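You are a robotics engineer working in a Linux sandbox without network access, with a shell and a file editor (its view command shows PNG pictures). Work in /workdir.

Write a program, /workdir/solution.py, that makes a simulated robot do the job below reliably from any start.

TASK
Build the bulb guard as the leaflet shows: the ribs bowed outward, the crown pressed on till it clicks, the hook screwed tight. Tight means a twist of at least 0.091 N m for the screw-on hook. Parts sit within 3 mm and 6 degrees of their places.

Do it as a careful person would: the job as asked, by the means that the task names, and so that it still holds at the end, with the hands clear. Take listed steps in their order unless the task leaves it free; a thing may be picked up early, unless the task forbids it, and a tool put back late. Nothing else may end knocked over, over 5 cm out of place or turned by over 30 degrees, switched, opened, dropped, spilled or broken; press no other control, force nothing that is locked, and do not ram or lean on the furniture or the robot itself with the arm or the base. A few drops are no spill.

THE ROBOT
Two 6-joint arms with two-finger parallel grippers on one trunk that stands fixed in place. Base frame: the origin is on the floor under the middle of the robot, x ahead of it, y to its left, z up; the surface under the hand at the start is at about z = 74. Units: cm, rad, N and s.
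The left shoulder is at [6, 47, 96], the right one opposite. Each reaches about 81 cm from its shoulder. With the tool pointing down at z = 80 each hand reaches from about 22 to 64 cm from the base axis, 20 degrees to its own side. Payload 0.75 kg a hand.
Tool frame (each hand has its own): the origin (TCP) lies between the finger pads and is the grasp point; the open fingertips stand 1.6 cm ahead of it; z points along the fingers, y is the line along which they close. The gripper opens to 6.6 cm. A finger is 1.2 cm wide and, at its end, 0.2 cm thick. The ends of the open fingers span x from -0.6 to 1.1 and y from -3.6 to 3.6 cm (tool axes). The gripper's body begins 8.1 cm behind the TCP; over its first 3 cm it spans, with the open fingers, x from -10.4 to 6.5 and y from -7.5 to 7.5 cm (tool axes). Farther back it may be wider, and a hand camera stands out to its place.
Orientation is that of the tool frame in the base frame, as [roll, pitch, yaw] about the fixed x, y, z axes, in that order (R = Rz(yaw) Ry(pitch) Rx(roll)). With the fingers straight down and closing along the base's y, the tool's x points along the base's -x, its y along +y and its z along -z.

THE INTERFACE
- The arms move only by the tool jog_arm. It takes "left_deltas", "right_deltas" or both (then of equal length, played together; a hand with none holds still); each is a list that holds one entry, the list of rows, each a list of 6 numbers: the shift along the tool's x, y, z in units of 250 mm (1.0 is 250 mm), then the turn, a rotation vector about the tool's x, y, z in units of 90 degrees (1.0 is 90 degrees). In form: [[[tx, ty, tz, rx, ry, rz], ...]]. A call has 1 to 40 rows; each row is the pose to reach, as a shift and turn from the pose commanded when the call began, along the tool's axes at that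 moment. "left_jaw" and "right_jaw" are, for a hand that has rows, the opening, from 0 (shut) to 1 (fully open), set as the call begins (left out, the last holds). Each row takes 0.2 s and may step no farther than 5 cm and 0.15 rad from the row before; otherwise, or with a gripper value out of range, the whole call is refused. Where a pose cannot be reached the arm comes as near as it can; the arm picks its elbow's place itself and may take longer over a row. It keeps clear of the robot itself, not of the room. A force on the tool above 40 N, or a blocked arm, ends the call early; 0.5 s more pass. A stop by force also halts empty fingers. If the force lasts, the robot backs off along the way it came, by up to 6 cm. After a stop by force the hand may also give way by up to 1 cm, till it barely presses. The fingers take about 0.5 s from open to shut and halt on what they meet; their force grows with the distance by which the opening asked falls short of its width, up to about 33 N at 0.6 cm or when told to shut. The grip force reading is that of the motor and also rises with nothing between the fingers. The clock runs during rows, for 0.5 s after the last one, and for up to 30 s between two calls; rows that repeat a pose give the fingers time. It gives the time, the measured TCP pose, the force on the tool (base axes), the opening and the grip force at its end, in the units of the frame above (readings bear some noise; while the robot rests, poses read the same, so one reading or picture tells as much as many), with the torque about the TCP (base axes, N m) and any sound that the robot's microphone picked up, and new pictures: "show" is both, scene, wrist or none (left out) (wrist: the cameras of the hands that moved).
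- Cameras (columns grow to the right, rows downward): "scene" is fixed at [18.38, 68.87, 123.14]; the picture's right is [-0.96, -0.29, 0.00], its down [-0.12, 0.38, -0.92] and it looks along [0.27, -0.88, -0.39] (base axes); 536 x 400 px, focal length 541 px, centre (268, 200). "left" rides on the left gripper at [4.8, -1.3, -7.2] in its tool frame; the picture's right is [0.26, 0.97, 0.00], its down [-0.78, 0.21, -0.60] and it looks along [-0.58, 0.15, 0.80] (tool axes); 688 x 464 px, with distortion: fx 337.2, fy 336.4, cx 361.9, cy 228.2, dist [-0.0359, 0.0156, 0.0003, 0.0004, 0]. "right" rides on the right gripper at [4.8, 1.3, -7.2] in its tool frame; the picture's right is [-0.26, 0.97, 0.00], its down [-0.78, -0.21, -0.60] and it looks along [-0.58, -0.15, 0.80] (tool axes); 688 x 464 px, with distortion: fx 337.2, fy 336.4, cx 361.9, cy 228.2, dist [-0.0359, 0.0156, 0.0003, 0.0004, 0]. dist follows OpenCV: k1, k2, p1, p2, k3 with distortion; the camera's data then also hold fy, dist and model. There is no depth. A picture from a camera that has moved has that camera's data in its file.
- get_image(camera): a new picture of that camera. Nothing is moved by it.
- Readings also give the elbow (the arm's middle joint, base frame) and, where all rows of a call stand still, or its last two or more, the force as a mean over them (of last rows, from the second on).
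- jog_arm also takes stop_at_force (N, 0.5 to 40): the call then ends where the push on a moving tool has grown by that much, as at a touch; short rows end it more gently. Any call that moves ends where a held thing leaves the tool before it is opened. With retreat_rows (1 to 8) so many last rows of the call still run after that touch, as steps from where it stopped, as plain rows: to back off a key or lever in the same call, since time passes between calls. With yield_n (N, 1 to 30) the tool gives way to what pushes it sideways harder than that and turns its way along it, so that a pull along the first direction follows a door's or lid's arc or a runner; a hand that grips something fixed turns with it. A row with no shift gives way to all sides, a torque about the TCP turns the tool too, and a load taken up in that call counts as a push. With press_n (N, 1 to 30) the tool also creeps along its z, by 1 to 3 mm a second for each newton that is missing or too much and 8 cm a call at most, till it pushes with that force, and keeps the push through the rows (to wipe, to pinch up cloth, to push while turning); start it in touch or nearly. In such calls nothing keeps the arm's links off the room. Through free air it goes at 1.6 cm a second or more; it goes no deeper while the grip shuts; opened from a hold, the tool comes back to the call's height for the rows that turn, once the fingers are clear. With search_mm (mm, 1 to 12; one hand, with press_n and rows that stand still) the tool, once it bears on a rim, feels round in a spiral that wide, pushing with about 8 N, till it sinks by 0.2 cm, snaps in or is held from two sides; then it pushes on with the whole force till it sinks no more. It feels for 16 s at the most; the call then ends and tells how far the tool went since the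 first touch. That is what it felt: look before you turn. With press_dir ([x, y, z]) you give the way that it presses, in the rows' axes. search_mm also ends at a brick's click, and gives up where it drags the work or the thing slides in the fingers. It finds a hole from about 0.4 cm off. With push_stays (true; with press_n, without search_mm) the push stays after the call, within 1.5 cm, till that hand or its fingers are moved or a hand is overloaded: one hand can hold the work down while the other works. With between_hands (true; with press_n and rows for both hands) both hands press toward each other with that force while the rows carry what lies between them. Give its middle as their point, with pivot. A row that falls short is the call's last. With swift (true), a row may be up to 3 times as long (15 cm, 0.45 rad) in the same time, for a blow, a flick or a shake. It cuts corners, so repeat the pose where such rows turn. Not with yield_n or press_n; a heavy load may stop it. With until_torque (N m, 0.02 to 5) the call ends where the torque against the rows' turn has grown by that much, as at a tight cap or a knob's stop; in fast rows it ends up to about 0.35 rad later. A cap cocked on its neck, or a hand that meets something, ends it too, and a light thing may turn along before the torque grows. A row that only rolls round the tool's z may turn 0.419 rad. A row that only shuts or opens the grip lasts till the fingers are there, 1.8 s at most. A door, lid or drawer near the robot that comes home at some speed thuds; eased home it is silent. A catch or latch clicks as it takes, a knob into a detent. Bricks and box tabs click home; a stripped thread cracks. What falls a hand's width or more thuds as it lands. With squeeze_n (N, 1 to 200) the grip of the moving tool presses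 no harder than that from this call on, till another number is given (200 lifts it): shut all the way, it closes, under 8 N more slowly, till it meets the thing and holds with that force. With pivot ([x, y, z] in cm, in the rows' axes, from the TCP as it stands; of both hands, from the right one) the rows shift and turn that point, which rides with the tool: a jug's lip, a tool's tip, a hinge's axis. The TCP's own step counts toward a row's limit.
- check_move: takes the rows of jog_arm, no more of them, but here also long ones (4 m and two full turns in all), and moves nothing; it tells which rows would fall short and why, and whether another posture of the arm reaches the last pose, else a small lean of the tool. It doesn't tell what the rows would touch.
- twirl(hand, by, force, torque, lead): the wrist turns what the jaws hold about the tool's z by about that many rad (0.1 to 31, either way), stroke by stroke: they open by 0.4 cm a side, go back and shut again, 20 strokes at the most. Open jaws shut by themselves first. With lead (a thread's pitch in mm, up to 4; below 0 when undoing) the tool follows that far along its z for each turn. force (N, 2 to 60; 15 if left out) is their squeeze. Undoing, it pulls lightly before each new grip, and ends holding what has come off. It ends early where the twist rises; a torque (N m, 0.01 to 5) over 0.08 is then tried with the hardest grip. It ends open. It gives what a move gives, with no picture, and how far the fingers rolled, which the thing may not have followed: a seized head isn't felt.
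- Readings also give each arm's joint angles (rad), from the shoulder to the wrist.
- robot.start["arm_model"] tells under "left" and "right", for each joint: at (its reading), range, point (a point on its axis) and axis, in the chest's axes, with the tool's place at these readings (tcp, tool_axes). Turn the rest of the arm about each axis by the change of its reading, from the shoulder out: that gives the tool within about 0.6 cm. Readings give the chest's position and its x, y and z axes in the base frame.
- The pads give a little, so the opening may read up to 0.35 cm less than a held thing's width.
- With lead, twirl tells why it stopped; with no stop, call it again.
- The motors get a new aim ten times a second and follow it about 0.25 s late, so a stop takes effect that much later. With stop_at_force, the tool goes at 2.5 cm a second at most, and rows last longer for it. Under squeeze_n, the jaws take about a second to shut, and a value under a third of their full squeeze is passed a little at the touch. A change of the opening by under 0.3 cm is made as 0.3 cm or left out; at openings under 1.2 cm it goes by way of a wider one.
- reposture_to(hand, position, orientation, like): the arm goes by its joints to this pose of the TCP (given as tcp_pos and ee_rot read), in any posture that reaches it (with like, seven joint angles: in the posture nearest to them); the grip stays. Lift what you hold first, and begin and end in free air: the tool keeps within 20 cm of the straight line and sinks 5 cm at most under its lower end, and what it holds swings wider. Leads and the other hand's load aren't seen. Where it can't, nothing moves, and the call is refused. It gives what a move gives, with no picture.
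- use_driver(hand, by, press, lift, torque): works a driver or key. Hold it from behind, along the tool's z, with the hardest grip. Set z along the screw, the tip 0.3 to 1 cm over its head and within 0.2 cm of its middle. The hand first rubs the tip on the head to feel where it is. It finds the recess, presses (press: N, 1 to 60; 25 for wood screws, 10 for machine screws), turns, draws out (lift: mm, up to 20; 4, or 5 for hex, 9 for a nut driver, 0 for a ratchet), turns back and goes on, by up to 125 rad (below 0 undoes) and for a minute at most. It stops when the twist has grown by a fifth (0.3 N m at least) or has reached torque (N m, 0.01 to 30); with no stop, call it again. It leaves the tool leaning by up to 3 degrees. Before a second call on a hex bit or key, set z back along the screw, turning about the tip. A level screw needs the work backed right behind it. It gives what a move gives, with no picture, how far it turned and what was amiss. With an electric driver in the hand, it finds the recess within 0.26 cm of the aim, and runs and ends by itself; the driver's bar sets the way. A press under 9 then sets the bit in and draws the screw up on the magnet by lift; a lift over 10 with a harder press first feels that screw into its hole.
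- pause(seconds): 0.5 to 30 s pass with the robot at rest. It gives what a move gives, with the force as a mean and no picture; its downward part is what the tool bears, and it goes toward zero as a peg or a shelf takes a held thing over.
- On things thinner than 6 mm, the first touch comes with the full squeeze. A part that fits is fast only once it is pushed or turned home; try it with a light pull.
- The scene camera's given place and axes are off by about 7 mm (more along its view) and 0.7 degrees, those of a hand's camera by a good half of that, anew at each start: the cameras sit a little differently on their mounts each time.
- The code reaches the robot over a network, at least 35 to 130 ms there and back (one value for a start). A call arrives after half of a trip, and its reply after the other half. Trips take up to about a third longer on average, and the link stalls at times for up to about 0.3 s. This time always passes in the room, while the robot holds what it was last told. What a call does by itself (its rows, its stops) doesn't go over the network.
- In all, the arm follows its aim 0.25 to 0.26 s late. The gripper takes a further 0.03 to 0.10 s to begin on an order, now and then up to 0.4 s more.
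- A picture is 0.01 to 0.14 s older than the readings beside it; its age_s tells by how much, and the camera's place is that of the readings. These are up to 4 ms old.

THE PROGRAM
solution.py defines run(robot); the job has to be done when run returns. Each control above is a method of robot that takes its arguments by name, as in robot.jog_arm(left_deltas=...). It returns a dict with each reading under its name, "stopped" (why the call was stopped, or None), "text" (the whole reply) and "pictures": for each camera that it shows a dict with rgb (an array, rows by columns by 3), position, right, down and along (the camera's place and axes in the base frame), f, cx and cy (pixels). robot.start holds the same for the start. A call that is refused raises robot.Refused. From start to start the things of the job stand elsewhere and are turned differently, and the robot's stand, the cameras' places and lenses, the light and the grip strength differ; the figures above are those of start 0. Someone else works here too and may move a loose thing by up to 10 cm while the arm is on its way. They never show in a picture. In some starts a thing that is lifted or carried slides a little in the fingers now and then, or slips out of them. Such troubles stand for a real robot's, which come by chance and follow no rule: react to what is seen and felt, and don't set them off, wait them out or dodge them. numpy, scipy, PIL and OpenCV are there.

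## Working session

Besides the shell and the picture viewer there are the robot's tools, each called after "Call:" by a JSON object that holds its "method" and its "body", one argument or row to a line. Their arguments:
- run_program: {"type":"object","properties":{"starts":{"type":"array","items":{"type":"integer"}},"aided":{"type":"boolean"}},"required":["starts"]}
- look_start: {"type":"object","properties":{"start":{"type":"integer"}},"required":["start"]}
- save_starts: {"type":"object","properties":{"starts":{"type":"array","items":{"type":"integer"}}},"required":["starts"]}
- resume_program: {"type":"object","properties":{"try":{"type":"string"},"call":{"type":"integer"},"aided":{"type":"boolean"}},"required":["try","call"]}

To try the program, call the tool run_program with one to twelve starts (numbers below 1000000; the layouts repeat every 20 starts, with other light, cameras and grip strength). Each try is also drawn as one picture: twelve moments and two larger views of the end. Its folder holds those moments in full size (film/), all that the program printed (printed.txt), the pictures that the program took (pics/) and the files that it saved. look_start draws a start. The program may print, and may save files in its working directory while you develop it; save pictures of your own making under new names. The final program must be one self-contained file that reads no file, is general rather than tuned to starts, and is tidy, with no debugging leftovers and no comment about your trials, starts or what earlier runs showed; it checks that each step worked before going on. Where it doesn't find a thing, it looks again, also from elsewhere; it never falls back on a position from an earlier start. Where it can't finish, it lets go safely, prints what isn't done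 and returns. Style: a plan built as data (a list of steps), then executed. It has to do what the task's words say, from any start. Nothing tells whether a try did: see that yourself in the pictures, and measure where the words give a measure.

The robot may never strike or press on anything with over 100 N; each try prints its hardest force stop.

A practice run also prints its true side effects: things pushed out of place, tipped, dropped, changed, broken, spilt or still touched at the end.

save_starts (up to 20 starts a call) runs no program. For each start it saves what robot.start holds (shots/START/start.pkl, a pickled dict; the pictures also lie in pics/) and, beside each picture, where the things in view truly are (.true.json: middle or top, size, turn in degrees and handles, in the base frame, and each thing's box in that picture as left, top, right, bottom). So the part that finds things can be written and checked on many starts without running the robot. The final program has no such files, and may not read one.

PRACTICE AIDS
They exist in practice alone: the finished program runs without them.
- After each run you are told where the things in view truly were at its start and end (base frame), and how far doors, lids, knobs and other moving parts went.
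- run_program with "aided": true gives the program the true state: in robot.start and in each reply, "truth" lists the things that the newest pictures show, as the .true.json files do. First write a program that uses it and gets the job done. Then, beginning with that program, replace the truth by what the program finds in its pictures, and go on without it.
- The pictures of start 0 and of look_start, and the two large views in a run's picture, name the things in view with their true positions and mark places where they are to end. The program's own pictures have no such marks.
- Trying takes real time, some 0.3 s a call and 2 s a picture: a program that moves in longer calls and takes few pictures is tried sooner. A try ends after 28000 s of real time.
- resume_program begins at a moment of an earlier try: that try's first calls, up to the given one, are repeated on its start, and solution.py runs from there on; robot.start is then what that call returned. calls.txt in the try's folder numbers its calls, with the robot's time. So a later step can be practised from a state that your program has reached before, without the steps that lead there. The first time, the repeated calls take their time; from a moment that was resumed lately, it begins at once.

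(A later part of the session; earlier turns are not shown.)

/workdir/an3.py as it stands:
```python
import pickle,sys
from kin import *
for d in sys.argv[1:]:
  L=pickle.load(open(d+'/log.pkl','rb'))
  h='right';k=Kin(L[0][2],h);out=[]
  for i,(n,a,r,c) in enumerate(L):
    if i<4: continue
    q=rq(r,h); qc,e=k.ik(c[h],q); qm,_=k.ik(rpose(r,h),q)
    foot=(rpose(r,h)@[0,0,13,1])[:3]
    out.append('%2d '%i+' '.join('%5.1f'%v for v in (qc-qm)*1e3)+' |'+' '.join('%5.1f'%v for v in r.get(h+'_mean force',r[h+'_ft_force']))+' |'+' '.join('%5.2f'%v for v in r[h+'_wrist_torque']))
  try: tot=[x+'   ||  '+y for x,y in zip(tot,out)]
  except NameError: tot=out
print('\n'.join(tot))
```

```bash
cd /workdir && python3 an3.py runs/006_start0 runs/006_start18
```

```text
 4   0.1 -12.6  11.7   1.8  -7.8  -3.0 |  0.1   0.7   1.8 |-0.04  0.05 -0.02   ||   4   2.5   0.4  -1.7   0.0  -2.1  -1.5 |  0.3   1.6   1.8 |-0.05  0.04  0.01
 5   0.4 -13.9  11.3   1.8  -6.2  -2.8 |  0.8   1.3   1.9 |-0.05  0.12 -0.03   ||   5   2.9  -0.9  -3.7  -0.9  -0.5   1.0 |  0.3   0.4   1.4 |-0.03  0.03 -0.05
 6   0.1 -13.3   8.8   1.8  -4.3  -2.9 |  1.0   2.0   0.6 |-0.10  0.10  0.00   ||   6   2.7  -0.8  -4.7  -0.9   0.3   1.0 |  0.4   0.7   1.1 |-0.06  0.08  0.01
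 7   0.4 -12.1  -1.4   1.3   1.6  -2.7 |  1.0   2.3   2.5 |-0.09  0.06 -0.01   ||   7   2.7  -2.1  -4.3  -0.9   1.2   0.8 |  1.4   1.3   1.2 |-0.14  0.05  0.00
 8  -0.3 -12.5  -1.7   3.0   1.4  -3.5 |  1.1   1.9   1.0 |-0.03  0.09 -0.03   ||   8   2.5  -2.0  -5.5  -0.9   2.3   0.8 |  1.3   1.5   0.6 |-0.08  0.07 -0.02
 9  -1.0 -13.7  -0.3   3.0   1.1  -4.4 |  0.9   1.9   1.3 |-0.06  0.10 -0.03   ||   9   2.5  -1.5  -7.3  -0.9   3.7   0.6 |  1.3   1.1   2.1 |-0.11  0.06  0.00
10  -0.8 -14.8   1.0   2.1  -0.8  -3.8 |  1.6   1.9   2.2 |-0.05  0.08  0.02   ||  10   2.8  -2.7  -6.3  -1.8   2.0   1.1 |  0.6   0.6   0.9 |-0.08  0.05  0.00
11  -0.7 -14.9   0.5   2.1  -0.3  -4.0 | -0.5   0.3   0.7 | 0.01  0.01  0.01   ||  11   2.9  -2.6  -8.4  -1.8   4.1   1.1 | -0.2   0.5   0.6 |-0.07  0.05 -0.02
12  -0.5 -13.3  -3.4   2.1   2.0  -2.5 |  0.6   0.4   0.8 |-0.01  0.09  0.01   ||  12   2.1  -4.6  -6.5  -0.9   1.5   0.4 | -1.8  -3.2   0.3 | 0.00 -0.01 -0.02
13  -0.7 -13.1  -4.3   2.1   2.8  -2.9 |  0.6   0.0   0.3 |-0.02  0.04 -0.03   ||  13   2.0  -5.1  -6.3  -0.9   1.8   0.1 | -0.4  -3.5   0.4 | 0.00  0.00 -0.01
14  -0.9 -15.3  -1.0   3.0  -0.9  -3.0 |  0.6   0.7   0.9 |-0.04  0.03  0.01   ||  14   1.8  -4.9  -7.0  -0.9   2.2   0.1 | -1.3  -2.1   0.0 |-0.03  0.08  0.01
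15  -0.5 -14.9  -2.4   3.0   0.1  -2.8 |  0.5   1.2   1.2 |-0.03  0.06  0.00   ||  15   1.8  -5.0  -7.2  -0.9   2.5  -0.1 | -0.9  -2.2   0.5 | 0.01  0.01  0.01
16  -0.4 -13.4  -5.5   1.4  -3.2   0.3 | -3.9  -4.5  -0.9 | 0.05 -0.06  0.01   ||  16   1.7  -8.0  -7.9  -0.6   0.4   1.5 | -3.5  -6.6  -1.6 | 0.11 -0.05  0.00
17  -0.5 -15.5  -1.8   2.0  -1.8  -7.7 |  1.3   1.5   1.3 |-0.07 -0.01  0.00   ||  17   1.2  -8.8  -6.5   0.3  -0.7  -3.8 | -2.7  -4.5  -0.2 | 0.01  0.02  0.01
18  -0.5 -15.5  -2.0   2.0  -1.5   1.1 |  0.1   1.5   0.7 |-0.11  0.06  0.00   ||  18   1.1  -9.2  -6.0   0.3  -0.7   4.9 | -0.7   0.5   0.5 |-0.04  0.03 -0.01
19  -0.6 -15.0  -3.6   2.0  -0.5  -7.7 |  0.1   0.3   0.4 |-0.07  0.02  0.01   ||  19   1.1  -9.3  -6.2   0.3  -0.4  -3.9 | -0.2  -0.4   0.1 |-0.05  0.07 -0.01
20  -0.2 -16.7  -0.9   1.0  -3.2   1.5 |  0.9   1.2   0.6 |-0.12  0.03 -0.01   ||  20   1.0  -9.1  -6.9   0.3   0.1   4.7 |  0.1  -0.2   1.3 |-0.01  0.07  0.01
21  -0.7 -14.7  -5.9   2.0   1.5  -3.8 |  0.6   0.1   0.4 |-0.09  0.01 -0.01   ||  21   1.0  -9.2  -7.4   0.3   0.7  -4.0 | -0.3  -0.3   0.6 |-0.02  0.06 -0.02
22  -0.5 -14.8  -6.6   1.1   5.1   1.1 |  2.1   3.7   1.1 |-0.10  0.03  0.01   ||  22   1.0 -11.4  -4.0  -0.6  -2.2   4.8 |  0.8   0.2   1.0 |-0.02  0.03  0.00
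23  -0.2 -16.2  -3.9   1.1  -7.4  -0.2 | -4.2  -5.4  -1.4 | 0.09 -0.03  0.01   ||  23   1.0 -11.5  -4.3  -0.6  -1.9  -3.9 | -0.1  -0.7   0.3 |-0.06  0.04  0.01
24  -0.3 -15.5  -4.9   0.6  -5.8   3.5 | -4.0  -4.8   0.0 |-0.02 -0.02  0.00   ||  24   1.0 -11.5  -4.5  -0.6  -1.6   4.8 | -0.2  -0.1   0.7 |-0.04  0.04 -0.05
25  -0.5 -16.8  -2.2   0.5  -7.2  -5.4 | -1.9  -2.5   0.1 |-0.05 -0.02  0.02   ||  25   0.8 -11.4  -5.4  -0.6  -0.9  -4.1 | -0.0  -0.6   0.5 |-0.05  0.03  0.02
26  -0.6 -17.2  -1.7   0.5  -7.2   3.2 | -1.7  -2.6  -0.0 |-0.05 -0.01 -0.07   ||  26   0.8 -10.6  -7.9  -0.6   0.8   4.7 | -0.2  -0.7   0.5 |-0.06  0.04  0.02
27  -0.3 -17.7  -0.9   0.5  -7.6  -5.2 | -1.6  -2.1  -0.2 |-0.07 -0.02  0.01   ||  27   1.1 -10.6  -8.2  -1.5   1.6  -1.7 | -1.5  -2.4   0.3 |-0.11  0.04 -0.03
28   0.4 -17.6  -1.7  -1.2  -6.0   4.4 |  0.8   1.4   1.1 |-0.10  0.04 -0.01   ||  28   1.0 -11.1  -8.0  -1.5   1.8   6.9 |  0.1   0.1   0.8 |-0.06  0.05  0.02
29  -0.3 -18.0  -2.0   0.5  -6.2  -5.2 |  0.7   1.7   0.6 |-0.07  0.01  0.01   ||  29   0.2 -11.4  -8.1   0.3   1.3  -2.7 |  0.3   0.1   0.6 |-0.04  0.06  0.02
30  -0.1 -18.4  -2.0   0.6  -5.8   3.7 |  0.7   1.4   0.8 |-0.08  0.00 -0.01   ||  30   0.4 -11.7  -8.2  -0.2   0.9   6.2 |  0.3   0.0   0.6 |-0.07  0.03 -0.03
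31  -0.0 -18.1  -3.2   0.6  -4.9  -5.0 |  0.7   0.8   0.3 |-0.11  0.01 -0.01   ||  31   0.1 -11.4  -9.2   0.3   2.4  -2.9 | -2.2  -3.6  -0.4 |-0.01  0.01  0.04
32   0.3 -18.7  -2.9   0.1  -5.6   2.1 |  0.7   0.6   0.7 |-0.10  0.03  0.00   ||  32   0.3 -12.2  -8.0  -0.2   1.2   6.1 |  0.3   0.5   0.7 |-0.07  0.06  0.01
33   0.8 -17.6  -4.4  -1.3  -3.3  -5.9 | -2.7  -3.9  -0.6 | 0.02 -0.01  0.01   ||  33   0.3 -13.0  -7.6  -0.2   1.5  -2.6 |  0.7   0.8   0.6 | 0.00  0.01 -0.02
34   0.8 -18.5  -2.4  -1.3  -4.4   2.8 | -2.2  -3.3  -0.5 | 0.00 -0.07 -0.01   ||  34   0.4 -12.8  -8.7  -0.2   2.4   6.2 |  0.1   0.0   0.5 |-0.04  0.06  0.02
35   0.9 -18.7  -1.7  -1.3  -4.8  -5.8 | -1.7  -2.7   0.1 | 0.02 -0.04 -0.03   ||  35   0.4 -12.8  -8.9  -0.2   2.7  -2.5 | -0.6   0.2   1.2 |-0.04  0.02  0.00
36   0.8 -19.1  -1.0  -1.3  -1.2  -5.9 |  0.6   1.8  -0.5 |-0.07  0.01 -0.05   ||  36   0.4 -12.9  -9.1  -0.2   7.0  -2.5 | -0.9  -2.5  -0.2 | 0.06 -0.03 -0.01
37   0.4 -18.9  -1.8   0.6   2.5  -2.5 | -0.2  -0.1   0.7 | 0.11 -0.05  0.00   ||  37   0.3 -12.7  -9.6  -0.2  11.2  -2.6 |  0.0   1.6   0.6 | 0.04 -0.04 -0.03
38  -0.1 -18.4  -2.5   1.9  -1.8  -2.1 | -2.1  -1.5  -0.2 | 0.06 -0.06  0.03   ||  38   0.1 -13.0  -8.7   1.0   4.0  -2.9 | -1.3  -2.7   0.3 | 0.10 -0.08  0.01
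39   0.2 -19.3  -0.6   1.0  -0.6  -1.6 |  0.9   0.5   0.3 | 0.03  0.00 -0.01   ||  39   0.1 -13.1  -9.0   1.0   8.3  -2.9 |  1.0   1.3   1.1 | 0.00 -0.01 -0.02
40   0.8 -18.4  -2.6   0.5  -0.8  -0.9 | -2.5  -3.4  -0.4 | 0.06 -0.04 -0.03   ||  40   0.5 -12.9 -10.1  -0.5   3.9  -3.1 | -1.8  -3.3   0.3 | 0.10 -0.08  0.00
41   0.1 -18.7  -0.6   1.7  -2.6  -1.7 |  0.4   1.6   1.2 |-0.06  0.01 -0.01   ||  41   0.4 -12.8 -10.8  -0.5   8.4  -3.3 | -0.2   1.7   1.6 | 0.03  0.02 -0.01
42   0.3 -19.9   0.4   0.8  -0.3  -1.3 |  2.6   3.6   1.4 |-0.10  0.04 -0.01   ||  42   0.8 -14.0  -8.9  -1.3  10.0  -1.7 |  0.8   1.7   0.0 |-0.02  0.01 -0.02
43   0.5 -18.9  -5.4   0.6  -2.6  -2.9 | -1.9  -3.6  -1.7 | 0.07 -0.09  0.01   ||  43   0.9 -15.0  -7.1  -1.1   2.9  -3.4 | -1.3  -2.9   0.1 | 0.10 -0.06  0.02
44   0.4 -18.2  -6.3   0.6   1.7  -3.0 | -1.0  -1.8  -0.2 | 0.00 -0.03  0.00   ||  44   0.9 -15.0  -6.8  -1.1   6.6  -3.4 | -1.0  -2.5  -1.2 | 0.07 -0.02  0.00
45   0.7 -20.2  -5.0  -0.3   4.7  -1.5 |  2.2   3.7   1.5 |-0.11  0.07  0.02   ||  45   0.5 -14.1  -8.7  -0.4   2.2  -3.8 | -1.5  -2.4  -0.5 | 0.09 -0.07  0.01
46  -0.0 -17.6 -16.8   0.9  11.5  -3.2 |  1.6   2.3   0.5 | 0.00 -0.01  0.01   ||  46   0.6 -14.3  -8.1  -0.4   5.7  -3.6 | -1.5  -2.7  -0.3 | 0.06 -0.01 -0.05
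47   0.2 -18.1 -16.7   0.0  14.1  -1.9 |  2.6   3.9   1.1 | 0.03 -0.09  0.00   ||  47   0.6 -13.8  -9.7  -0.4  10.8  -3.7 |  1.2   2.0   0.9 |-0.02 -0.03 -0.02
48  -0.1 -16.5 -18.5   1.7   6.2  -1.9 | -1.8  -2.9  -0.7 | 0.13  0.00 -0.01   ||  48   0.7 -14.0 -10.0  -1.0   5.6  -3.2 | -1.5  -1.9  -0.4 | 0.07 -0.05  0.01
49  -0.1 -17.4 -15.7   1.5   3.9  -2.8 | -2.4  -3.6  -1.0 | 0.03 -0.09  0.01   ||  49   0.1 -14.6  -9.7   0.8   8.9  -3.9 |  1.1   2.1   0.7 |-0.10  0.03  0.01
50  -0.1 -18.0 -14.4   1.5   7.1  -2.7 | -0.5  -1.1  -0.5 | 0.01 -0.04  0.00   ||  50   1.1 -14.1 -17.1  -1.1   9.6  -2.5 |  0.4   0.2   0.4 | 0.11 -0.07 -0.01
51   0.1 -18.6 -12.9   0.6   8.6  -2.5 |  0.7   1.1  -0.1 | 0.00 -0.09 -0.01   ||  51   1.1 -14.1 -17.1  -1.1  13.6  -2.5 | -0.4  -0.4  -0.3 | 0.04 -0.02  0.00
52   0.2 -18.3 -13.8   0.6  13.2  -2.4 |  0.9   1.6   0.0 | 0.00 -0.04  0.00   ||  52   0.2 -15.7 -13.6   0.6  10.3  -3.3 | -0.4  -0.8  -0.5 | 0.06 -0.09  0.02
53   0.7 -18.8 -13.2   0.1   9.3  -1.5 | -0.8  -0.7  -0.4 | 0.08 -0.09 -0.02   ||  53   0.9 -15.2 -16.0  -0.4  12.2  -3.4 | -0.0  -0.4  -0.2 | 0.12 -0.08 -0.02
54   1.0 -18.6 -13.2   0.2  13.2  -1.2 | -0.1   0.1  -0.2 | 0.04 -0.04  0.01   ||  54   0.9 -14.7 -15.5  -0.4  10.8  -2.3 | -1.0  -1.4  -0.9 | 0.14 -0.02 -0.01
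55   1.1 -14.5  -5.8  -0.3  -1.9   0.2 | -1.4  -3.6  -0.3 |-0.05 -0.02  0.00   ||  55   0.9 -10.8 -15.8  -0.4  11.0  -2.3 |  0.8   2.2   0.7 |-0.04  0.05  0.01
56   0.5 -10.8 -10.8   1.4   9.3  -1.7 | -0.3  -1.9  -0.2 | 0.01 -0.06  0.00   ||  56   0.8  -6.2 -17.1  -0.4  11.8  -2.3 | -0.2  -0.7  -0.1 |-0.03  0.07  0.01
57   0.9  -5.8 -12.8   0.6   8.4  -1.2 | -1.1   0.0   0.8 |-0.09  0.05 -0.01   ||  57   0.6  -4.7 -14.2   0.2   4.2  -4.3 | -4.1  -5.8  -0.3 | 0.09 -0.05  0.03
58   0.8  -5.8 -10.0   0.4   5.1  -2.1 | -1.0  -2.6   0.8 |-0.07  0.00  0.01   ||  58   0.6  -2.6 -12.4   0.2   4.3  -4.3 |  0.0   0.4   0.6 |-0.08  0.08  0.02
59   0.9  -0.9 -14.7   0.7  13.3  -0.2 |  1.2   2.3   0.6 |-0.09  0.03 -0.04   ||  59   0.7  -2.4 -12.1  -0.3   4.7  -4.1 | -1.9  -2.7  -0.7 | 0.03 -0.03 -0.02
60   0.6  -5.6 -14.8   2.0   5.7  -1.8 | -3.4  -4.5  -0.8 | 0.04 -0.02  0.03   ||  60   0.5   3.2 -18.6   0.6  11.4  -4.3 |  0.5   1.4   1.7 |-0.08  0.06 -0.03
61   1.4  -1.5 -15.3   0.3   7.0  -1.0 | -1.5  -2.4   1.0 |-0.10  0.05  0.01   ||  61   0.4  -1.8 -18.4  -0.1   6.0  -3.8 | -3.9  -5.6  -0.4 | 0.06 -0.04 -0.02
62   0.9   0.7 -14.8   0.2   6.1  -1.4 | -1.7  -0.7   0.7 |-0.09  0.03  0.02   ||  62   0.7  -0.8 -15.3  -0.1   3.5  -3.3 | -1.1  -3.9   0.4 | 0.00  0.00  0.00
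63   1.2  -2.4 -14.2   0.2   8.0  -0.8 | -3.8  -5.4  -0.5 | 0.03 -0.03  0.00   ||  63   1.5   1.4 -15.6  -1.7   6.6  -2.4 | -1.7  -2.2  -0.1 |-0.08  0.07 -0.04
64   1.1  -8.0  -5.3   0.7  -2.9  -2.4 | -2.4  -3.4  -0.2 |-0.05  0.04  0.01   ||  64   1.3  -3.0 -14.7  -1.4   6.1  -2.3 | -3.2  -4.1  -0.8 | 0.00  0.00  0.00
```

```bash
cd /workdir && ls && cat kin.py && cat dev.py && cat solution.py
```

```text
__pycache__
an1.py
an2.py
an3.py
ba.pkl
ba.py
dev.py
kin.py
mont.py
my
pics
runs
shapes.py
shots
solution.py
start0
t1.py
vis.py
import numpy as np
from scipy.spatial.transform import Rotation as Rot
J6=[0,1,3,4,5,6]
def rv(w):
    w=np.asarray(w,float); t=np.sqrt(w@w)
    K=np.array([[0,-w[2],w[1]],[w[2],0,-w[0]],[-w[1],w[0],0]])
    if t<1e-9: return np.eye(3)+K
    return np.eye(3)+np.sin(t)/t*K+(1-np.cos(t))/t**2*K@K
def logr(R): return Rot.from_matrix(R).as_rotvec()
def T(R=None,p=(0,0,0)):
    M=np.eye(4); M[:3,3]=p
    if R is not None: M[:3,:3]=R
    return M
def inv(M): return T(M[:3,:3].T,-M[:3,:3].T@M[:3,3])
def rz(d): return rv([0,0,np.radians(d)])
def ry(d): return rv([0,np.radians(d),0])
def rx(d): return rv([np.radians(d),0,0])
DOWN=np.diag([-1.,1,-1])
def down(yaw=0,lean=0): return rz(yaw)@ry(-lean)@DOWN
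def rpose(r,h): return T(Rot.from_euler('xyz',r[h+'_ee_rot']).as_matrix(),r[h+'_tcp_pos'])
def rq(r,h): return np.array(r[h+'_joint angles'])[J6]
class Kin:
    def __init__(s,start,h):
        m=start['arm_model'][h]
        s.at=np.array(m['at'])[J6]; s.lim=np.array(m['range'])[J6]
        s.pt=np.array(m['point'])[J6]+start['chest position']
        ax=np.array(m['axis'])[J6]; s.ax=ax/np.linalg.norm(ax,axis=1)[:,None]
        u,_,v=np.linalg.svd(np.array(m['tool_axes']).T)
        s.M=T(u@v,np.array(m['tcp'])+start['chest position'])
    def fk(s,q,jac=False):
        R=np.eye(3);p=np.zeros(3);A=[];P=[]
        for i in range(6):
            A.append(R@s.ax[i]);P.append(R@s.pt[i]+p)
            R=R@rv(s.ax[i]*(q[i]-s.at[i])); p=P[-1]-R@s.pt[i]
        M=T(R,p)@s.M
        if not jac: return M
        A=np.array(A);P=np.array(P)
        return M,np.vstack([np.cross(A,M[:3,3]-P).T,A.T]),P
    def ik(s,M,q,n=40):
        q=np.array(q,float);W=np.array([1,1,1,20,20,20.])
        for _ in range(n):
            F,J,_P=s.fk(q,True)
            e=np.r_[M[:3,3]-F[:3,3],logr(M[:3,:3]@F[:3,:3].T)]*W
            if np.linalg.norm(e)<1e-3: break
            J=J*W[:,None]
            d=np.linalg.solve(J.T@J+0.05*np.eye(6),J.T@e)
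            q=np.clip(q+d/max(1,np.abs(d).max()/0.4),s.lim[:,0],s.lim[:,1])
        return q,np.linalg.norm(e)
import numpy as np, pickle
from kin import *
class A:
    def __init__(s,robot):
        s.r=robot; s.last=robot.start; s.log=[('start',{},robot.start,{})]
        s.kin={h:Kin(robot.start,h) for h in('left','right')} if 'arm_model' in robot.start else None
        s.cmd={h:rpose(s.last,h) for h in('left','right')}
    def call(s,name,**a):
        r=getattr(s.r,name)(**a)
        if 'left_tcp_pos' in r: s.last=r
        s.log.append((name,a,r,{h:m.copy() for h,m in s.cmd.items()}))
        return r
    def rep(s,h,M):
        s.cmd[h]=M.copy()
        return s.call('reposture_to',hand=h,position=M[:3,3].tolist(),orientation=Rot.from_matrix(M[:3,:3]).as_euler('xyz').tolist(),like=s.last[h+'_joint angles'])
    def go(s,h,M,show=None,jaw=None,step=2.5,rstep=0.1,hold=0,quiet=False,**kw):
        D=inv(s.cmd[h])@M; d=D[:3,3]; w=logr(D[:3,:3])
        n=int(max(1,np.ceil(np.linalg.norm(d)/step),np.ceil(np.linalg.norm(w)/rstep)))
        rows=[list(d/25*(i+1)/n)+list(w/(np.pi/2)*(i+1)/n) for i in range(n)]
        rows+=[rows[-1]]*hold
        a={h+'_deltas':[rows]}
        if show: a['show']=show
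        if jaw is not None: a[h+'_jaw']=jaw
        a.update(kw)
        s.cmd[h]=M.copy()
        r=s.call('jog_arm',**a)
        F=rpose(r,h)
        extra=[k+': '+str(v) for k,v in r.items() if k not in s.log[0][2] and 'joints allow' not in k and k!='truth']
        if not quiet: print(len(s.log)-1,h,'t',r['time'],'cmd',np.round(M[:3,3],2),'err',np.round(F[:3,3]-M[:3,3],2),np.round(np.degrees(logr(F[:3,:3]@M[:3,:3].T)),2),r[h+'_ft_force'],r[h+'_grip_width'],r['stopped'],extra)
        return r
    def save(s): pickle.dump(s.log,open('log.pkl','wb'))
    def path(s,h,M,show=None,**kw):
        """long move split into calls"""
        M0=s.cmd[h].copy(); d=M[:3,3]-M0[:3,3]; w=logr(M[:3,:3]@M0[:3,:3].T)
        q=rq(s.last,h)
        for t in np.linspace(0,1,15):
            q,e=s.kin[h].ik(T(rv(w*t)@M0[:3,:3],M0[:3,3]+d*t),q)
            if e>0.05: print('unreachable',np.round(M[:3,3],1),t,e,np.round(q,2)); return None
        return s.go(h,M,show=show,**kw)
import sys; sys.path.insert(0,'/workdir')
from dev import *
def run(robot):
    a=A(robot)
    try:
        a.rep('left',T(down(),[32,25,104]))
        a.rep('right',T(down(),[32,-25,104]))
        h='right';k=a.kin[h]
        a.path(h,T(down(30,0),[35,-2,96]))
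        a.path(h,T(down(30,0),[35,-2,92]))
        M=a.cmd[h].copy()
        for i in range(10): a.go(h,M@T(rz(0.01*(i%2))),quiet=True)
        for i in range(10): a.go(h,M@T(rz(0.5*(i%2))),quiet=True)
        for i in range(10): a.go(h,M@T(rz(0.5*(i%2))),quiet=True,hold=4)
        q0,_=k.ik(M,rq(a.last,h))
        for i in range(20):
            q=q0.copy();q[4]+=0.004*i
            a.go(h,k.fk(q),quiet=True,hold=0 if i<10 else 3)
        for i in range(10):
            q[1]+=0.004
            a.go(h,k.fk(q),quiet=True)
    finally: a.save()
```

```bash
cd /workdir && cat vis.py && cat shapes.py
```

```text
import cv2, numpy as np
from kin import *
WOOD, BLOCK, ORANGE, GREY, BLACK, FINGER, HOLE, INK, ROOM = range(9)
def apply(M,p): return p@M[:3,:3].T+M[:3,3]
def sig(x): return 0.5+0.5*np.tanh(x)
def twist(x): return T(rv(x[3:6]),x[:3])
def untwist(M): return np.r_[M[:3,3],logr(M[:3,:3])]

class Mesh:
    def __init__(s,parts,marks=(),floor=False):
        """parts: list of (grid of points (rows, cols, 3), paint, closed); marks: (polygon, paint)"""
        verts=[];faces=[];paint=[];edges=[];n=0;nf=0
        for grid,col in parts:
            r,c=grid.shape[:2]
            i,j=np.meshgrid(np.arange(r-1),np.arange(c),indexing='ij'); i=i.ravel();j=j.ravel();k=(j+1)%c
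            f=np.c_[i*c+j,i*c+k,(i+1)*c+k,(i+1)*c+j]+n
            me=i*c+j+nf
            edges.append(np.c_[f[:,1],f[:,2],me,i*c+k+nf])
            edges.append(np.c_[f[:,2],f[:,3],me,me+c][i<r-2])
            verts.append(grid.reshape(-1,3));faces.append(f);paint+=[col]*len(f);n+=r*c;nf+=len(f)
        s.verts=np.vstack(verts);s.faces=np.vstack(faces);s.paint=np.array(paint);s.floor=floor
        q=s.verts[s.faces]
        nrm=np.cross(q[:,2]-q[:,0],q[:,3]-q[:,1]); s.normal=nrm/(np.linalg.norm(nrm,axis=1)[:,None]+1e-12)
        s.centre=q.mean(1)
        s.edges=np.vstack(edges)
        s.sharp=(s.normal[s.edges[:,2]]*s.normal[s.edges[:,3]]).sum(1)<0.6
        s.mark_a=np.vstack([p for p,_ in marks]) if marks else np.zeros((0,3))
        s.mark_b=np.vstack([np.roll(p,-1,0) for p,_ in marks]) if marks else np.zeros((0,3))
        s.mark_paint=np.concatenate([[c]*len(p) for p,c in marks]) if marks else np.zeros(0,int)
        s.A=np.vstack([s.verts[s.edges[:,0]],s.mark_a]); s.B=np.vstack([s.verts[s.edges[:,1]],s.mark_b])
        s.mid=(s.verts.max(0)+s.verts.min(0))/2; s.radius=np.linalg.norm(s.verts-s.mid,axis=1).max()

def circle(r,z,n=40):
    a=np.arange(n)*2*np.pi/n; r=r*(1+(np.pi/n)**2/3)
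    return np.c_[r*np.cos(a),r*np.sin(a),np.full(n,z)]
def lathe(profile,n=40): return np.array([circle(r,z,n) for r,z in profile])
def rect(x0,x1,y0,y1,z): return np.array([[x0,y0,z],[x1,y0,z],[x1,y1,z],[x0,y1,z]],float)
def capped(rings):
    rings=list(rings)
    return np.array([np.tile(rings[0].mean(0),(len(rings[0]),1))]+rings+[np.tile(rings[-1].mean(0),(len(rings[0]),1))])
def box(x0,x1,y0,y1,z0,z1): return capped([rect(x0,x1,y0,y1,z0),rect(x0,x1,y0,y1,z1)])
def sweep(path,section):
    """path in x-z; section (across, y)"""
    path=np.array(path,float); d=np.diff(path,axis=0); d/=np.linalg.norm(d,axis=1)[:,None]
    t=np.vstack([d[:1],d[:-1]+d[1:],d[-1:]]); t/=(t*np.vstack([d,d[-1:]])).sum(1)[:,None]
    return capped([np.c_[p[0]+section[:,0]*u[1],section[:,1],p[1]-section[:,0]*u[0]] for p,u in zip(path,t)])

class Picture:
    maps={}
    def __init__(s,pic):
        rgb=np.ascontiguousarray(pic['rgb']); s.h,s.w=rgb.shape[:2]
        s.f=np.array([pic['f'],pic.get('fy',pic['f'])]); s.c=np.array([pic['cx'],pic['cy']])
        if 'dist' in pic:
            K=np.array([[s.f[0],0,s.c[0]],[0,s.f[1],s.c[1]],[0,0,1]])
            mx,my=cv2.initUndistortRectifyMap(K,np.array(pic['dist'],float),None,K,(s.w,s.h),cv2.CV_32FC1)
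            rgb=cv2.remap(rgb,mx,my,cv2.INTER_CUBIC,borderMode=cv2.BORDER_REPLICATE)
        s.rgb=cv2.GaussianBlur(rgb.astype(np.float32),(0,0),0.6); s.raw=rgb
        u_,_,v_=np.linalg.svd(np.array([pic['right'],pic['down'],pic['along']]).T)
        s.read=T(u_@v_,pic['position'])
        g=np.log(s.rgb+6); u=g[...,0]-g[...,1]; v=g[...,2]-g[...,1]; l=np.log(s.rgb.mean(2)+6)
        w=(u>0.05)&(u<0.32)&(v<-0.22)&(v>-0.55)&(l>4.3)
        u0,v0,l0=[np.median(a[w]) for a in(u,v,l)] if w.sum()>2000 else (0.18,-0.34,5.0)
        u=u-u0;v=v-v0;l=l-l0; s.u,s.v,s.l=u,v,l
        lit=sig((l+1.0)/0.15)
        s.soft={ORANGE:sig((u-0.23)/0.07)*sig((l+1.3)/0.15),
                GREY:sig((v-0.17)/0.07)*sig((u+0.35)/0.04)*sig((-u-0.05)/0.06)*lit,
                BLACK:sig((-l-0.72)/0.2)*sig((0.25-u)/0.08),
                WOOD:sig((0.09-u)/0.04)*sig((u+0.15)/0.05)*sig((0.17-v)/0.06)*lit,
                BLOCK:sig((u-0.08)/0.04)*sig((0.3-u)/0.05),
                HOLE:sig((-l-0.6)/0.25)*sig((u-0.1)/0.08)}
        s.soft[FINGER]=s.soft[BLACK]
    def pix(s,p): return p[...,:2]/np.maximum(p[...,2:],0.5)*s.f+s.c
    def ray(s,px): 
        px=np.asarray(px,float); return np.concatenate([(px-s.c)/s.f,np.ones(px.shape[:-1]+(1,))],-1)

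class Render:
    """items: list of (mesh, pose in the camera frame)"""
    def __init__(s,pic,items):
        s.pic=pic;s.items=items;polys=[];N=[];C=[];own=[];paint=[];key=[];s.front=[]
        for k,(m,M) in enumerate(items):
            v=apply(M,m.verts);n=m.normal@M[:3,:3].T;c=apply(M,m.centre)
            front=(n*c).sum(1)<0; s.front.append(front)
            q=pic.pix(v)[m.faces]
            ok=front&(v[m.faces][...,2].min(1)>1.0)&(q.max(1)>0).all(1)&(q.min(1)<[pic.w,pic.h]).all(1)
            polys.append(q[ok]);N.append(n[ok]);C.append(c[ok]);own.append(np.full(ok.sum(),k));paint.append(m.paint[ok])
            key.append(np.linalg.norm(c[ok],axis=1)+1e3*m.floor)
        polys=np.round(np.vstack(polys)*8).astype(np.int32)
        s.N=np.vstack(N+[[[0,0,-1.]]]);s.C=np.vstack(C+[[[0,0,1e4]]]);s.own=np.concatenate(own+[[-1]]);s.paint=np.concatenate(paint+[[ROOM]])
        s.ids=np.full((pic.h,pic.w),-1,np.int32)
        for i in np.argsort(-np.concatenate(key)).tolist(): cv2.fillConvexPoly(s.ids,polys[i],i,8,3)
    def at(s,px):
        return s.ids[np.clip(np.round(px[:,1]).astype(int),0,s.pic.h-1),np.clip(np.round(px[:,0]).astype(int),0,s.pic.w-1)]
    def edges(s,k,step=3.0):
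        m,M=s.items[k];front=s.front[k];pic=s.pic
        f1,f2=front[m.edges[:,2]],front[m.edges[:,3]]
        up=(apply(M,m.mark_a)@M[:3,2])<0
        take=np.flatnonzero(np.r_[(f1!=f2)|(f1&f2&m.sharp),up])
        sign=np.r_[np.where(f1,1.,-1),np.ones(len(up))][take]
        crease=np.r_[f1&f2,np.zeros(len(up),bool)][take]
        paint=np.r_[m.paint[m.edges[:,2]],m.mark_paint][take]
        a,b=apply(M,m.A[take]),apply(M,m.B[take])
        ok=(a[:,2]>1)&(b[:,2]>1)
        d=pic.pix(b)-pic.pix(a);L=np.linalg.norm(d,axis=1)*ok
        end=np.cumsum(L); t=np.arange(step/2,end[-1] if len(end) else 0,step); e=np.searchsorted(end,t); t=1-(end[e]-t)/L[e]
        p=a[e]+t[:,None]*(b[e]-a[e]);px=pic.pix(p)
        n=np.c_[-d[e,1],d[e,0]]/L[e,None]*sign[e,None]
        ok=(px>4).all(1)&(px<[pic.w-5,pic.h-5]).all(1)
        for off in(-1.5,2.0,0):
            i=s.at(px+off*n); gap=((p-s.C[i])*s.N[i]).sum(1)
            depth=(s.C[i]*s.N[i]).sum(1)/np.minimum((p*s.N[i]).sum(1),-1e-6)
            hidden=((1-depth)*np.linalg.norm(p,axis=1)>0.3)&~((s.own[i]==k)&(gap>-0.06))
            ok&=~hidden
        behind=s.paint[s.at(px+2.5*n)]
        E=dict(edge=take[e],t=t,px=px,n=n,paint=paint[e],plain=crease[e]|(behind==paint[e])|((behind==FINGER)&(paint[e]==BLACK))|((behind==BLACK)&(paint[e]==FINGER)),behind=behind)
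        E={key:v[ok] for key,v in E.items()}
        E['P']=m.A[E['edge']]+E['t'][:,None]*(m.B[E['edge']]-m.A[E['edge']])
        return E

def seek(pic,E,reach):
    """look along each normal for the edge; returns offset and weight"""
    px,n=E['px'],E['n']; N=len(px)
    if N==0: return np.zeros(0),np.zeros(0)
    s=np.arange(-reach-3,reach+3.01,0.5)
    X=(px[:,None]+s[None,:,None]*n[:,None]).astype(np.float32)
    get=lambda im,i: cv2.remap(im,X[i,:,0],X[i,:,1],cv2.INTER_LINEAR,borderMode=cv2.BORDER_REPLICATE)
    rgb=get(pic.rgb,slice(None))
    grad=np.linalg.norm(rgb[:,2:]-rgb[:,:-2],axis=2)[:,4:-4]   # at s[5:-5]
    ss=s[5:-5]
    score=np.zeros_like(grad)
    for c in np.unique(E['paint']):
        i=(E['paint']==c)&~E['plain']
        if not i.any(): continue
        if c==INK:
            l=get(pic.l,i); score[i]=np.clip((np.minimum(l[:,:-10],l[:,10:])-l[:,5:-5])/0.25,0,1)
            grad[i]=((l[:,:-10]+l[:,10:])/2-l[:,5:-5])*100
        else:
            m=get(pic.soft[c],i); score[i]=(m[:,:-10]+m[:,2:-8])/2-(m[:,10:]+m[:,8:-2])/2
    if reach<=3: score[E['plain']]=0.6
    peak=np.zeros(grad.shape,bool); peak[:,1:-1]=(grad[:,1:-1]>=grad[:,:-2])&(grad[:,1:-1]>grad[:,2:])
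    merit=np.clip(score,0,1)*grad/(grad+8)*peak/(1+0.5*(ss/reach)**2)
    j=np.clip(merit.argmax(1),1,len(ss)-2); r=np.arange(N)
    a,b,c=grad[r,j-1],grad[r,j],grad[r,j+1]
    off=ss[j]+0.5*np.clip(0.5*(a-c)/np.minimum(a-2*b+c,-1e-6),-.5,.5)
    w=np.clip((score[r,j]-0.2)/0.3,0,1)*np.clip((b-3)/10,0,1)*peak[r,j]*np.where(E['plain'],0.4,1)
    return off,w

COL={WOOD:(255,0,255),BLOCK:(0,255,255),ORANGE:(0,255,0),GREY:(255,0,0),BLACK:(0,255,255),FINGER:(255,255,0),HOLE:(0,255,255),INK:(0,0,255)}
def overlay(pic,items,z=2,crop=None,found=3):
    R=Render(pic,items); im=cv2.resize((255*(pic.raw/255.)**0.8).astype(np.uint8),None,fx=z,fy=z,interpolation=cv2.INTER_CUBIC)
    for k in range(len(items)):
        E=R.edges(k,2.5 if z>2 else 3)
        for p,c in zip(E['px'],E['paint']): cv2.circle(im,tuple(np.round(((p+0.5)*z-0.5)*8).astype(int).tolist()),6 if z<3 else 9,COL[c],-1,cv2.LINE_AA,3)
    if crop: x,y,w,h=crop; im=im[int(y*z):int((y+h)*z),int(x*z):int((x+w)*z)]
    return im[...,::-1].copy()

def best_shift(pic,Es,span,depth=3.0):
    """image shift that best lays the outlines on their colours"""
    g=np.arange(-span,span+1,2.0 if span>12 else 1.0); D=np.stack(np.meshgrid(g,g),-1).reshape(-1,2); total=np.zeros(len(D))
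    for E in Es:
        for c in np.unique(E['paint']):
            i=np.flatnonzero((E['paint']==c)&~E['plain'])
            if c==INK or len(i)==0: continue
            wt=min(1,60/len(i))**0.5; k=max(1,len(i)//150); i=i[::k]
            m=cv2.GaussianBlur(pic.soft[c],(0,0),depth/2)
            for sgn in(1,-1):
                X=((E['px'][i]-sgn*depth*E['n'][i])[None]+D[:,None]).astype(np.float32)
                total+=sgn*k*wt*cv2.remap(m,X[...,0],X[...,1],cv2.INTER_LINEAR,borderMode=cv2.BORDER_REPLICATE).sum(1)
    return D[(total/(1+0.2*(D**2).sum(1)/span**2)).argmax()]

def residual(pic,M,E):
    p=apply(M,E['P']); r=((pic.pix(p)-E['hit'])*E['n']).sum(1)
    a=E['n']*pic.f/p[:,2:]; g=np.c_[a,-(a*p[:,:2]).sum(1)/p[:,2]]
    return r,np.c_[g,np.cross(p,g)]

def solve(pics,model,x,x0,info,reaches=(10,6,3,2),use=None):
    """model(x) -> per picture a list of (mesh, pose in the camera's frame)"""
    x=np.array(x,float)
    for reach in reaches:
        base=model(x); found={}
        for v,(pic,items) in enumerate(zip(pics,base)):
            R=Render(pic,items)
            for k in range(len(items)):
                if use and not use(v,k): continue
                E=R.edges(k)
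                if len(E['t'])<4: continue
                off,E['w']=seek(pic,E,reach); E['hit']=E['px']+off[:,None]*E['n']; found[v,k]=E
        D={key:np.zeros((6,len(x))) for key in found}; back={key:inv(base[key[0]][key[1]][1]) for key in found}
        for j in range(len(x)):
            y=x.copy();y[j]+=1e-5;moved=model(y)
            for (v,k) in found:
                d=(moved[v][k][1]@back[v,k]-np.eye(4))/1e-5; D[v,k][:,j]=d[0,3],d[1,3],d[2,3],d[2,1],d[0,2],d[1,0]
        now=base
        for scale in(reach/2,reach/3,max(reach/5,0.5),max(reach/5,0.5)):
            H=info.copy();b=info@(x0-x)
            for (v,k),E in found.items():
                r,J=residual(pics[v],now[v][k][1],E); E['r']=r
                w=E['w']/(1+(r/scale)**2/2)**2/max(scale,1.0)**2; J=J@D[v,k]
                H+=J.T@(J*w[:,None]); b-=J.T@(w*r)
            x=x+np.linalg.solve(H,b); now=model(x)
    return x,H,found
from vis import *
G=dict(cR=3.9,cr=2.03,cH=1.6,sR=2.97,sw=0.56,sl=1.08,ring=4.7,
 bR=1.97,br=1.6,bF=2.5,bz0=1.2,bz1=1.5,bH=2.5,bR2=2.0,
 hR=5.9,hr=5.5,hH=1.4,
 kR=4.3,kH=1.2,kb=1.1,kbz=2.4,ks=0.3,ksz=3.3,
 nR=1.28,nH=1.3,nH2=1.6,nr2=0.9,lz=4.0,lR=1.5,lw=0.25,
 rt=0.44,rw=1.0,r1=1.7,r2=5.4,r3=9.0,r4=12.2,rH=13.8,rb=2.2,rtop=0.3,rc=0.6,nz=6.6,nx=0.5,nh=0.35,nw=1.0,
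 Bx=1.75,By=2.3,Bz=1.2,bx=15.5,by=37.0,
 lx=-5.5,rx=-6.3,y0=20.5,dy=6.2)
def rounded(path,c):
    path=np.array(path,float);out=[path[0]]
    for a,b,d in zip(path,path[1:],path[2:]):
        p=b+(a-b)/np.linalg.norm(a-b)*c;q=b+(d-b)/np.linalg.norm(d-b)*c
        out+=[(1-t)**2*p+2*t*(1-t)*b+t*t*q for t in(0,.33,.67,1)]
    return out+[path[-1]]
def build(G):
    g=type('g',(),G);S={}
    S['collar']=Mesh([(lathe([(g.cr,.8),(g.cr,0),(g.cR,0),(g.cR,g.cH),(g.cr,g.cH),(g.cr,.8)]),ORANGE)],
        [(rect(g.sR-g.sw/2,g.sR+g.sw/2,-g.sl/2,g.sl/2,g.cH)@rz(30+60*k).T,HOLE) for k in range(6)])
    S['bush']=Mesh([(lathe([(g.br,1),(g.br,0),(g.bR,0),(g.bR,g.bz0),(g.bF,g.bz0),(g.bF,g.bz1),(g.bR2,g.bz1),(g.bR2,g.bH),(g.br,g.bH),(g.br,1)],32),BLACK)])
    S['hoop']=Mesh([(lathe([(g.hr,.7),(g.hr,0),(g.hR,0),(g.hR,g.hH),(g.hr,g.hH),(g.hr,.7)],48),ORANGE)])
    S['crown']=Mesh([(lathe([(0,0),(g.kR,0),(g.kR,g.kH),(2.7,g.kH),(g.kb,g.kH)]),ORANGE),(lathe([(g.kb,g.kH),(g.kb,g.kbz),(g.ks,g.kbz),(g.ks,g.ksz),(0,g.ksz)],20),ORANGE)])
    loop=[(0,g.nH2),(0,2.3)]+[(g.lR*np.cos(a),g.lz+g.lR*np.sin(a)) for a in np.radians(np.linspace(-50,195,10))]
    S['hook']=Mesh([(lathe([(0,0),(g.nR,0),(g.nR,g.nH),(g.nr2,g.nH2),(0,g.nH2)],24),BLACK),(sweep(loop,circle(g.lw,0,10)),BLACK)])
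    line=rounded([(0,0),(0,g.r1),(g.rb,g.r2),(g.rb,g.r3),(g.rtop,g.r4),(g.rtop,g.rH)],g.rc)
    S['rib']=Mesh([(sweep(line,rect(-g.rt/2,g.rt/2,-g.rw/2,g.rw/2,0)),GREY),(box(g.rb+g.rt/2,g.rb+g.rt/2+g.nx,-g.nw/2,g.nw/2,g.nz-g.nh,g.nz),GREY)])
    xs=np.linspace(-g.bx,g.bx,7);ys=np.linspace(-g.by,g.by,14)
    rim=np.array([(x,ys[0]) for x in xs[:-1]]+[(xs[-1],y) for y in ys[:-1]]+[(x,ys[-1]) for x in xs[:0:-1]]+[(xs[0],y) for y in ys[:0:-1]])
    ring=lambda s,z: np.c_[rim*s,np.full(len(rim),z)]
    S['board']=Mesh([(np.array([ring(0,-2.1),ring(1,-2.1),ring(1,0),ring(.8,0),ring(.6,0),ring(.4,0),ring(.2,0),ring(0,0)]),WOOD)],[(circle(g.ring,0,48),INK)],floor=True)
    S['blocks']=Mesh([(box(x-g.Bx/2,x+g.Bx/2,y-g.By/2,y+g.By/2,0,g.Bz),BLOCK) for x,y in holders(G)])
    return S
def holders(G): return [(G['lx'],G['y0']+G['dy']*k) for k in range(3)]+[(G['rx'],-G['y0']-G['dy']*k) for k in range(3)]
F=dict(x0=-0.55,x1=0.55,xb0=-1.5,xb1=1.5,t0=0.2,tb=3.0,tip=1.6,zb=-4.0,gap=0.0)
def fingers(w,F=F):
    g=type('g',(),F);parts=[]
    for sgn in(1,-1):
        rings=[]
        for t in np.linspace(1,0,5):
            y=sorted([sgn*(w/2+g.gap),sgn*(w/2+g.gap+g.t0+(g.tb-g.t0)*t)])
            rings.append(rect(g.x0+(g.xb0-g.x0)*t,g.x1+(g.xb1-g.x1)*t,y[0],y[1],g.tip+(g.zb-g.tip)*t))
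        parts.append((capped(rings),FINGER))
    return Mesh(parts)
```

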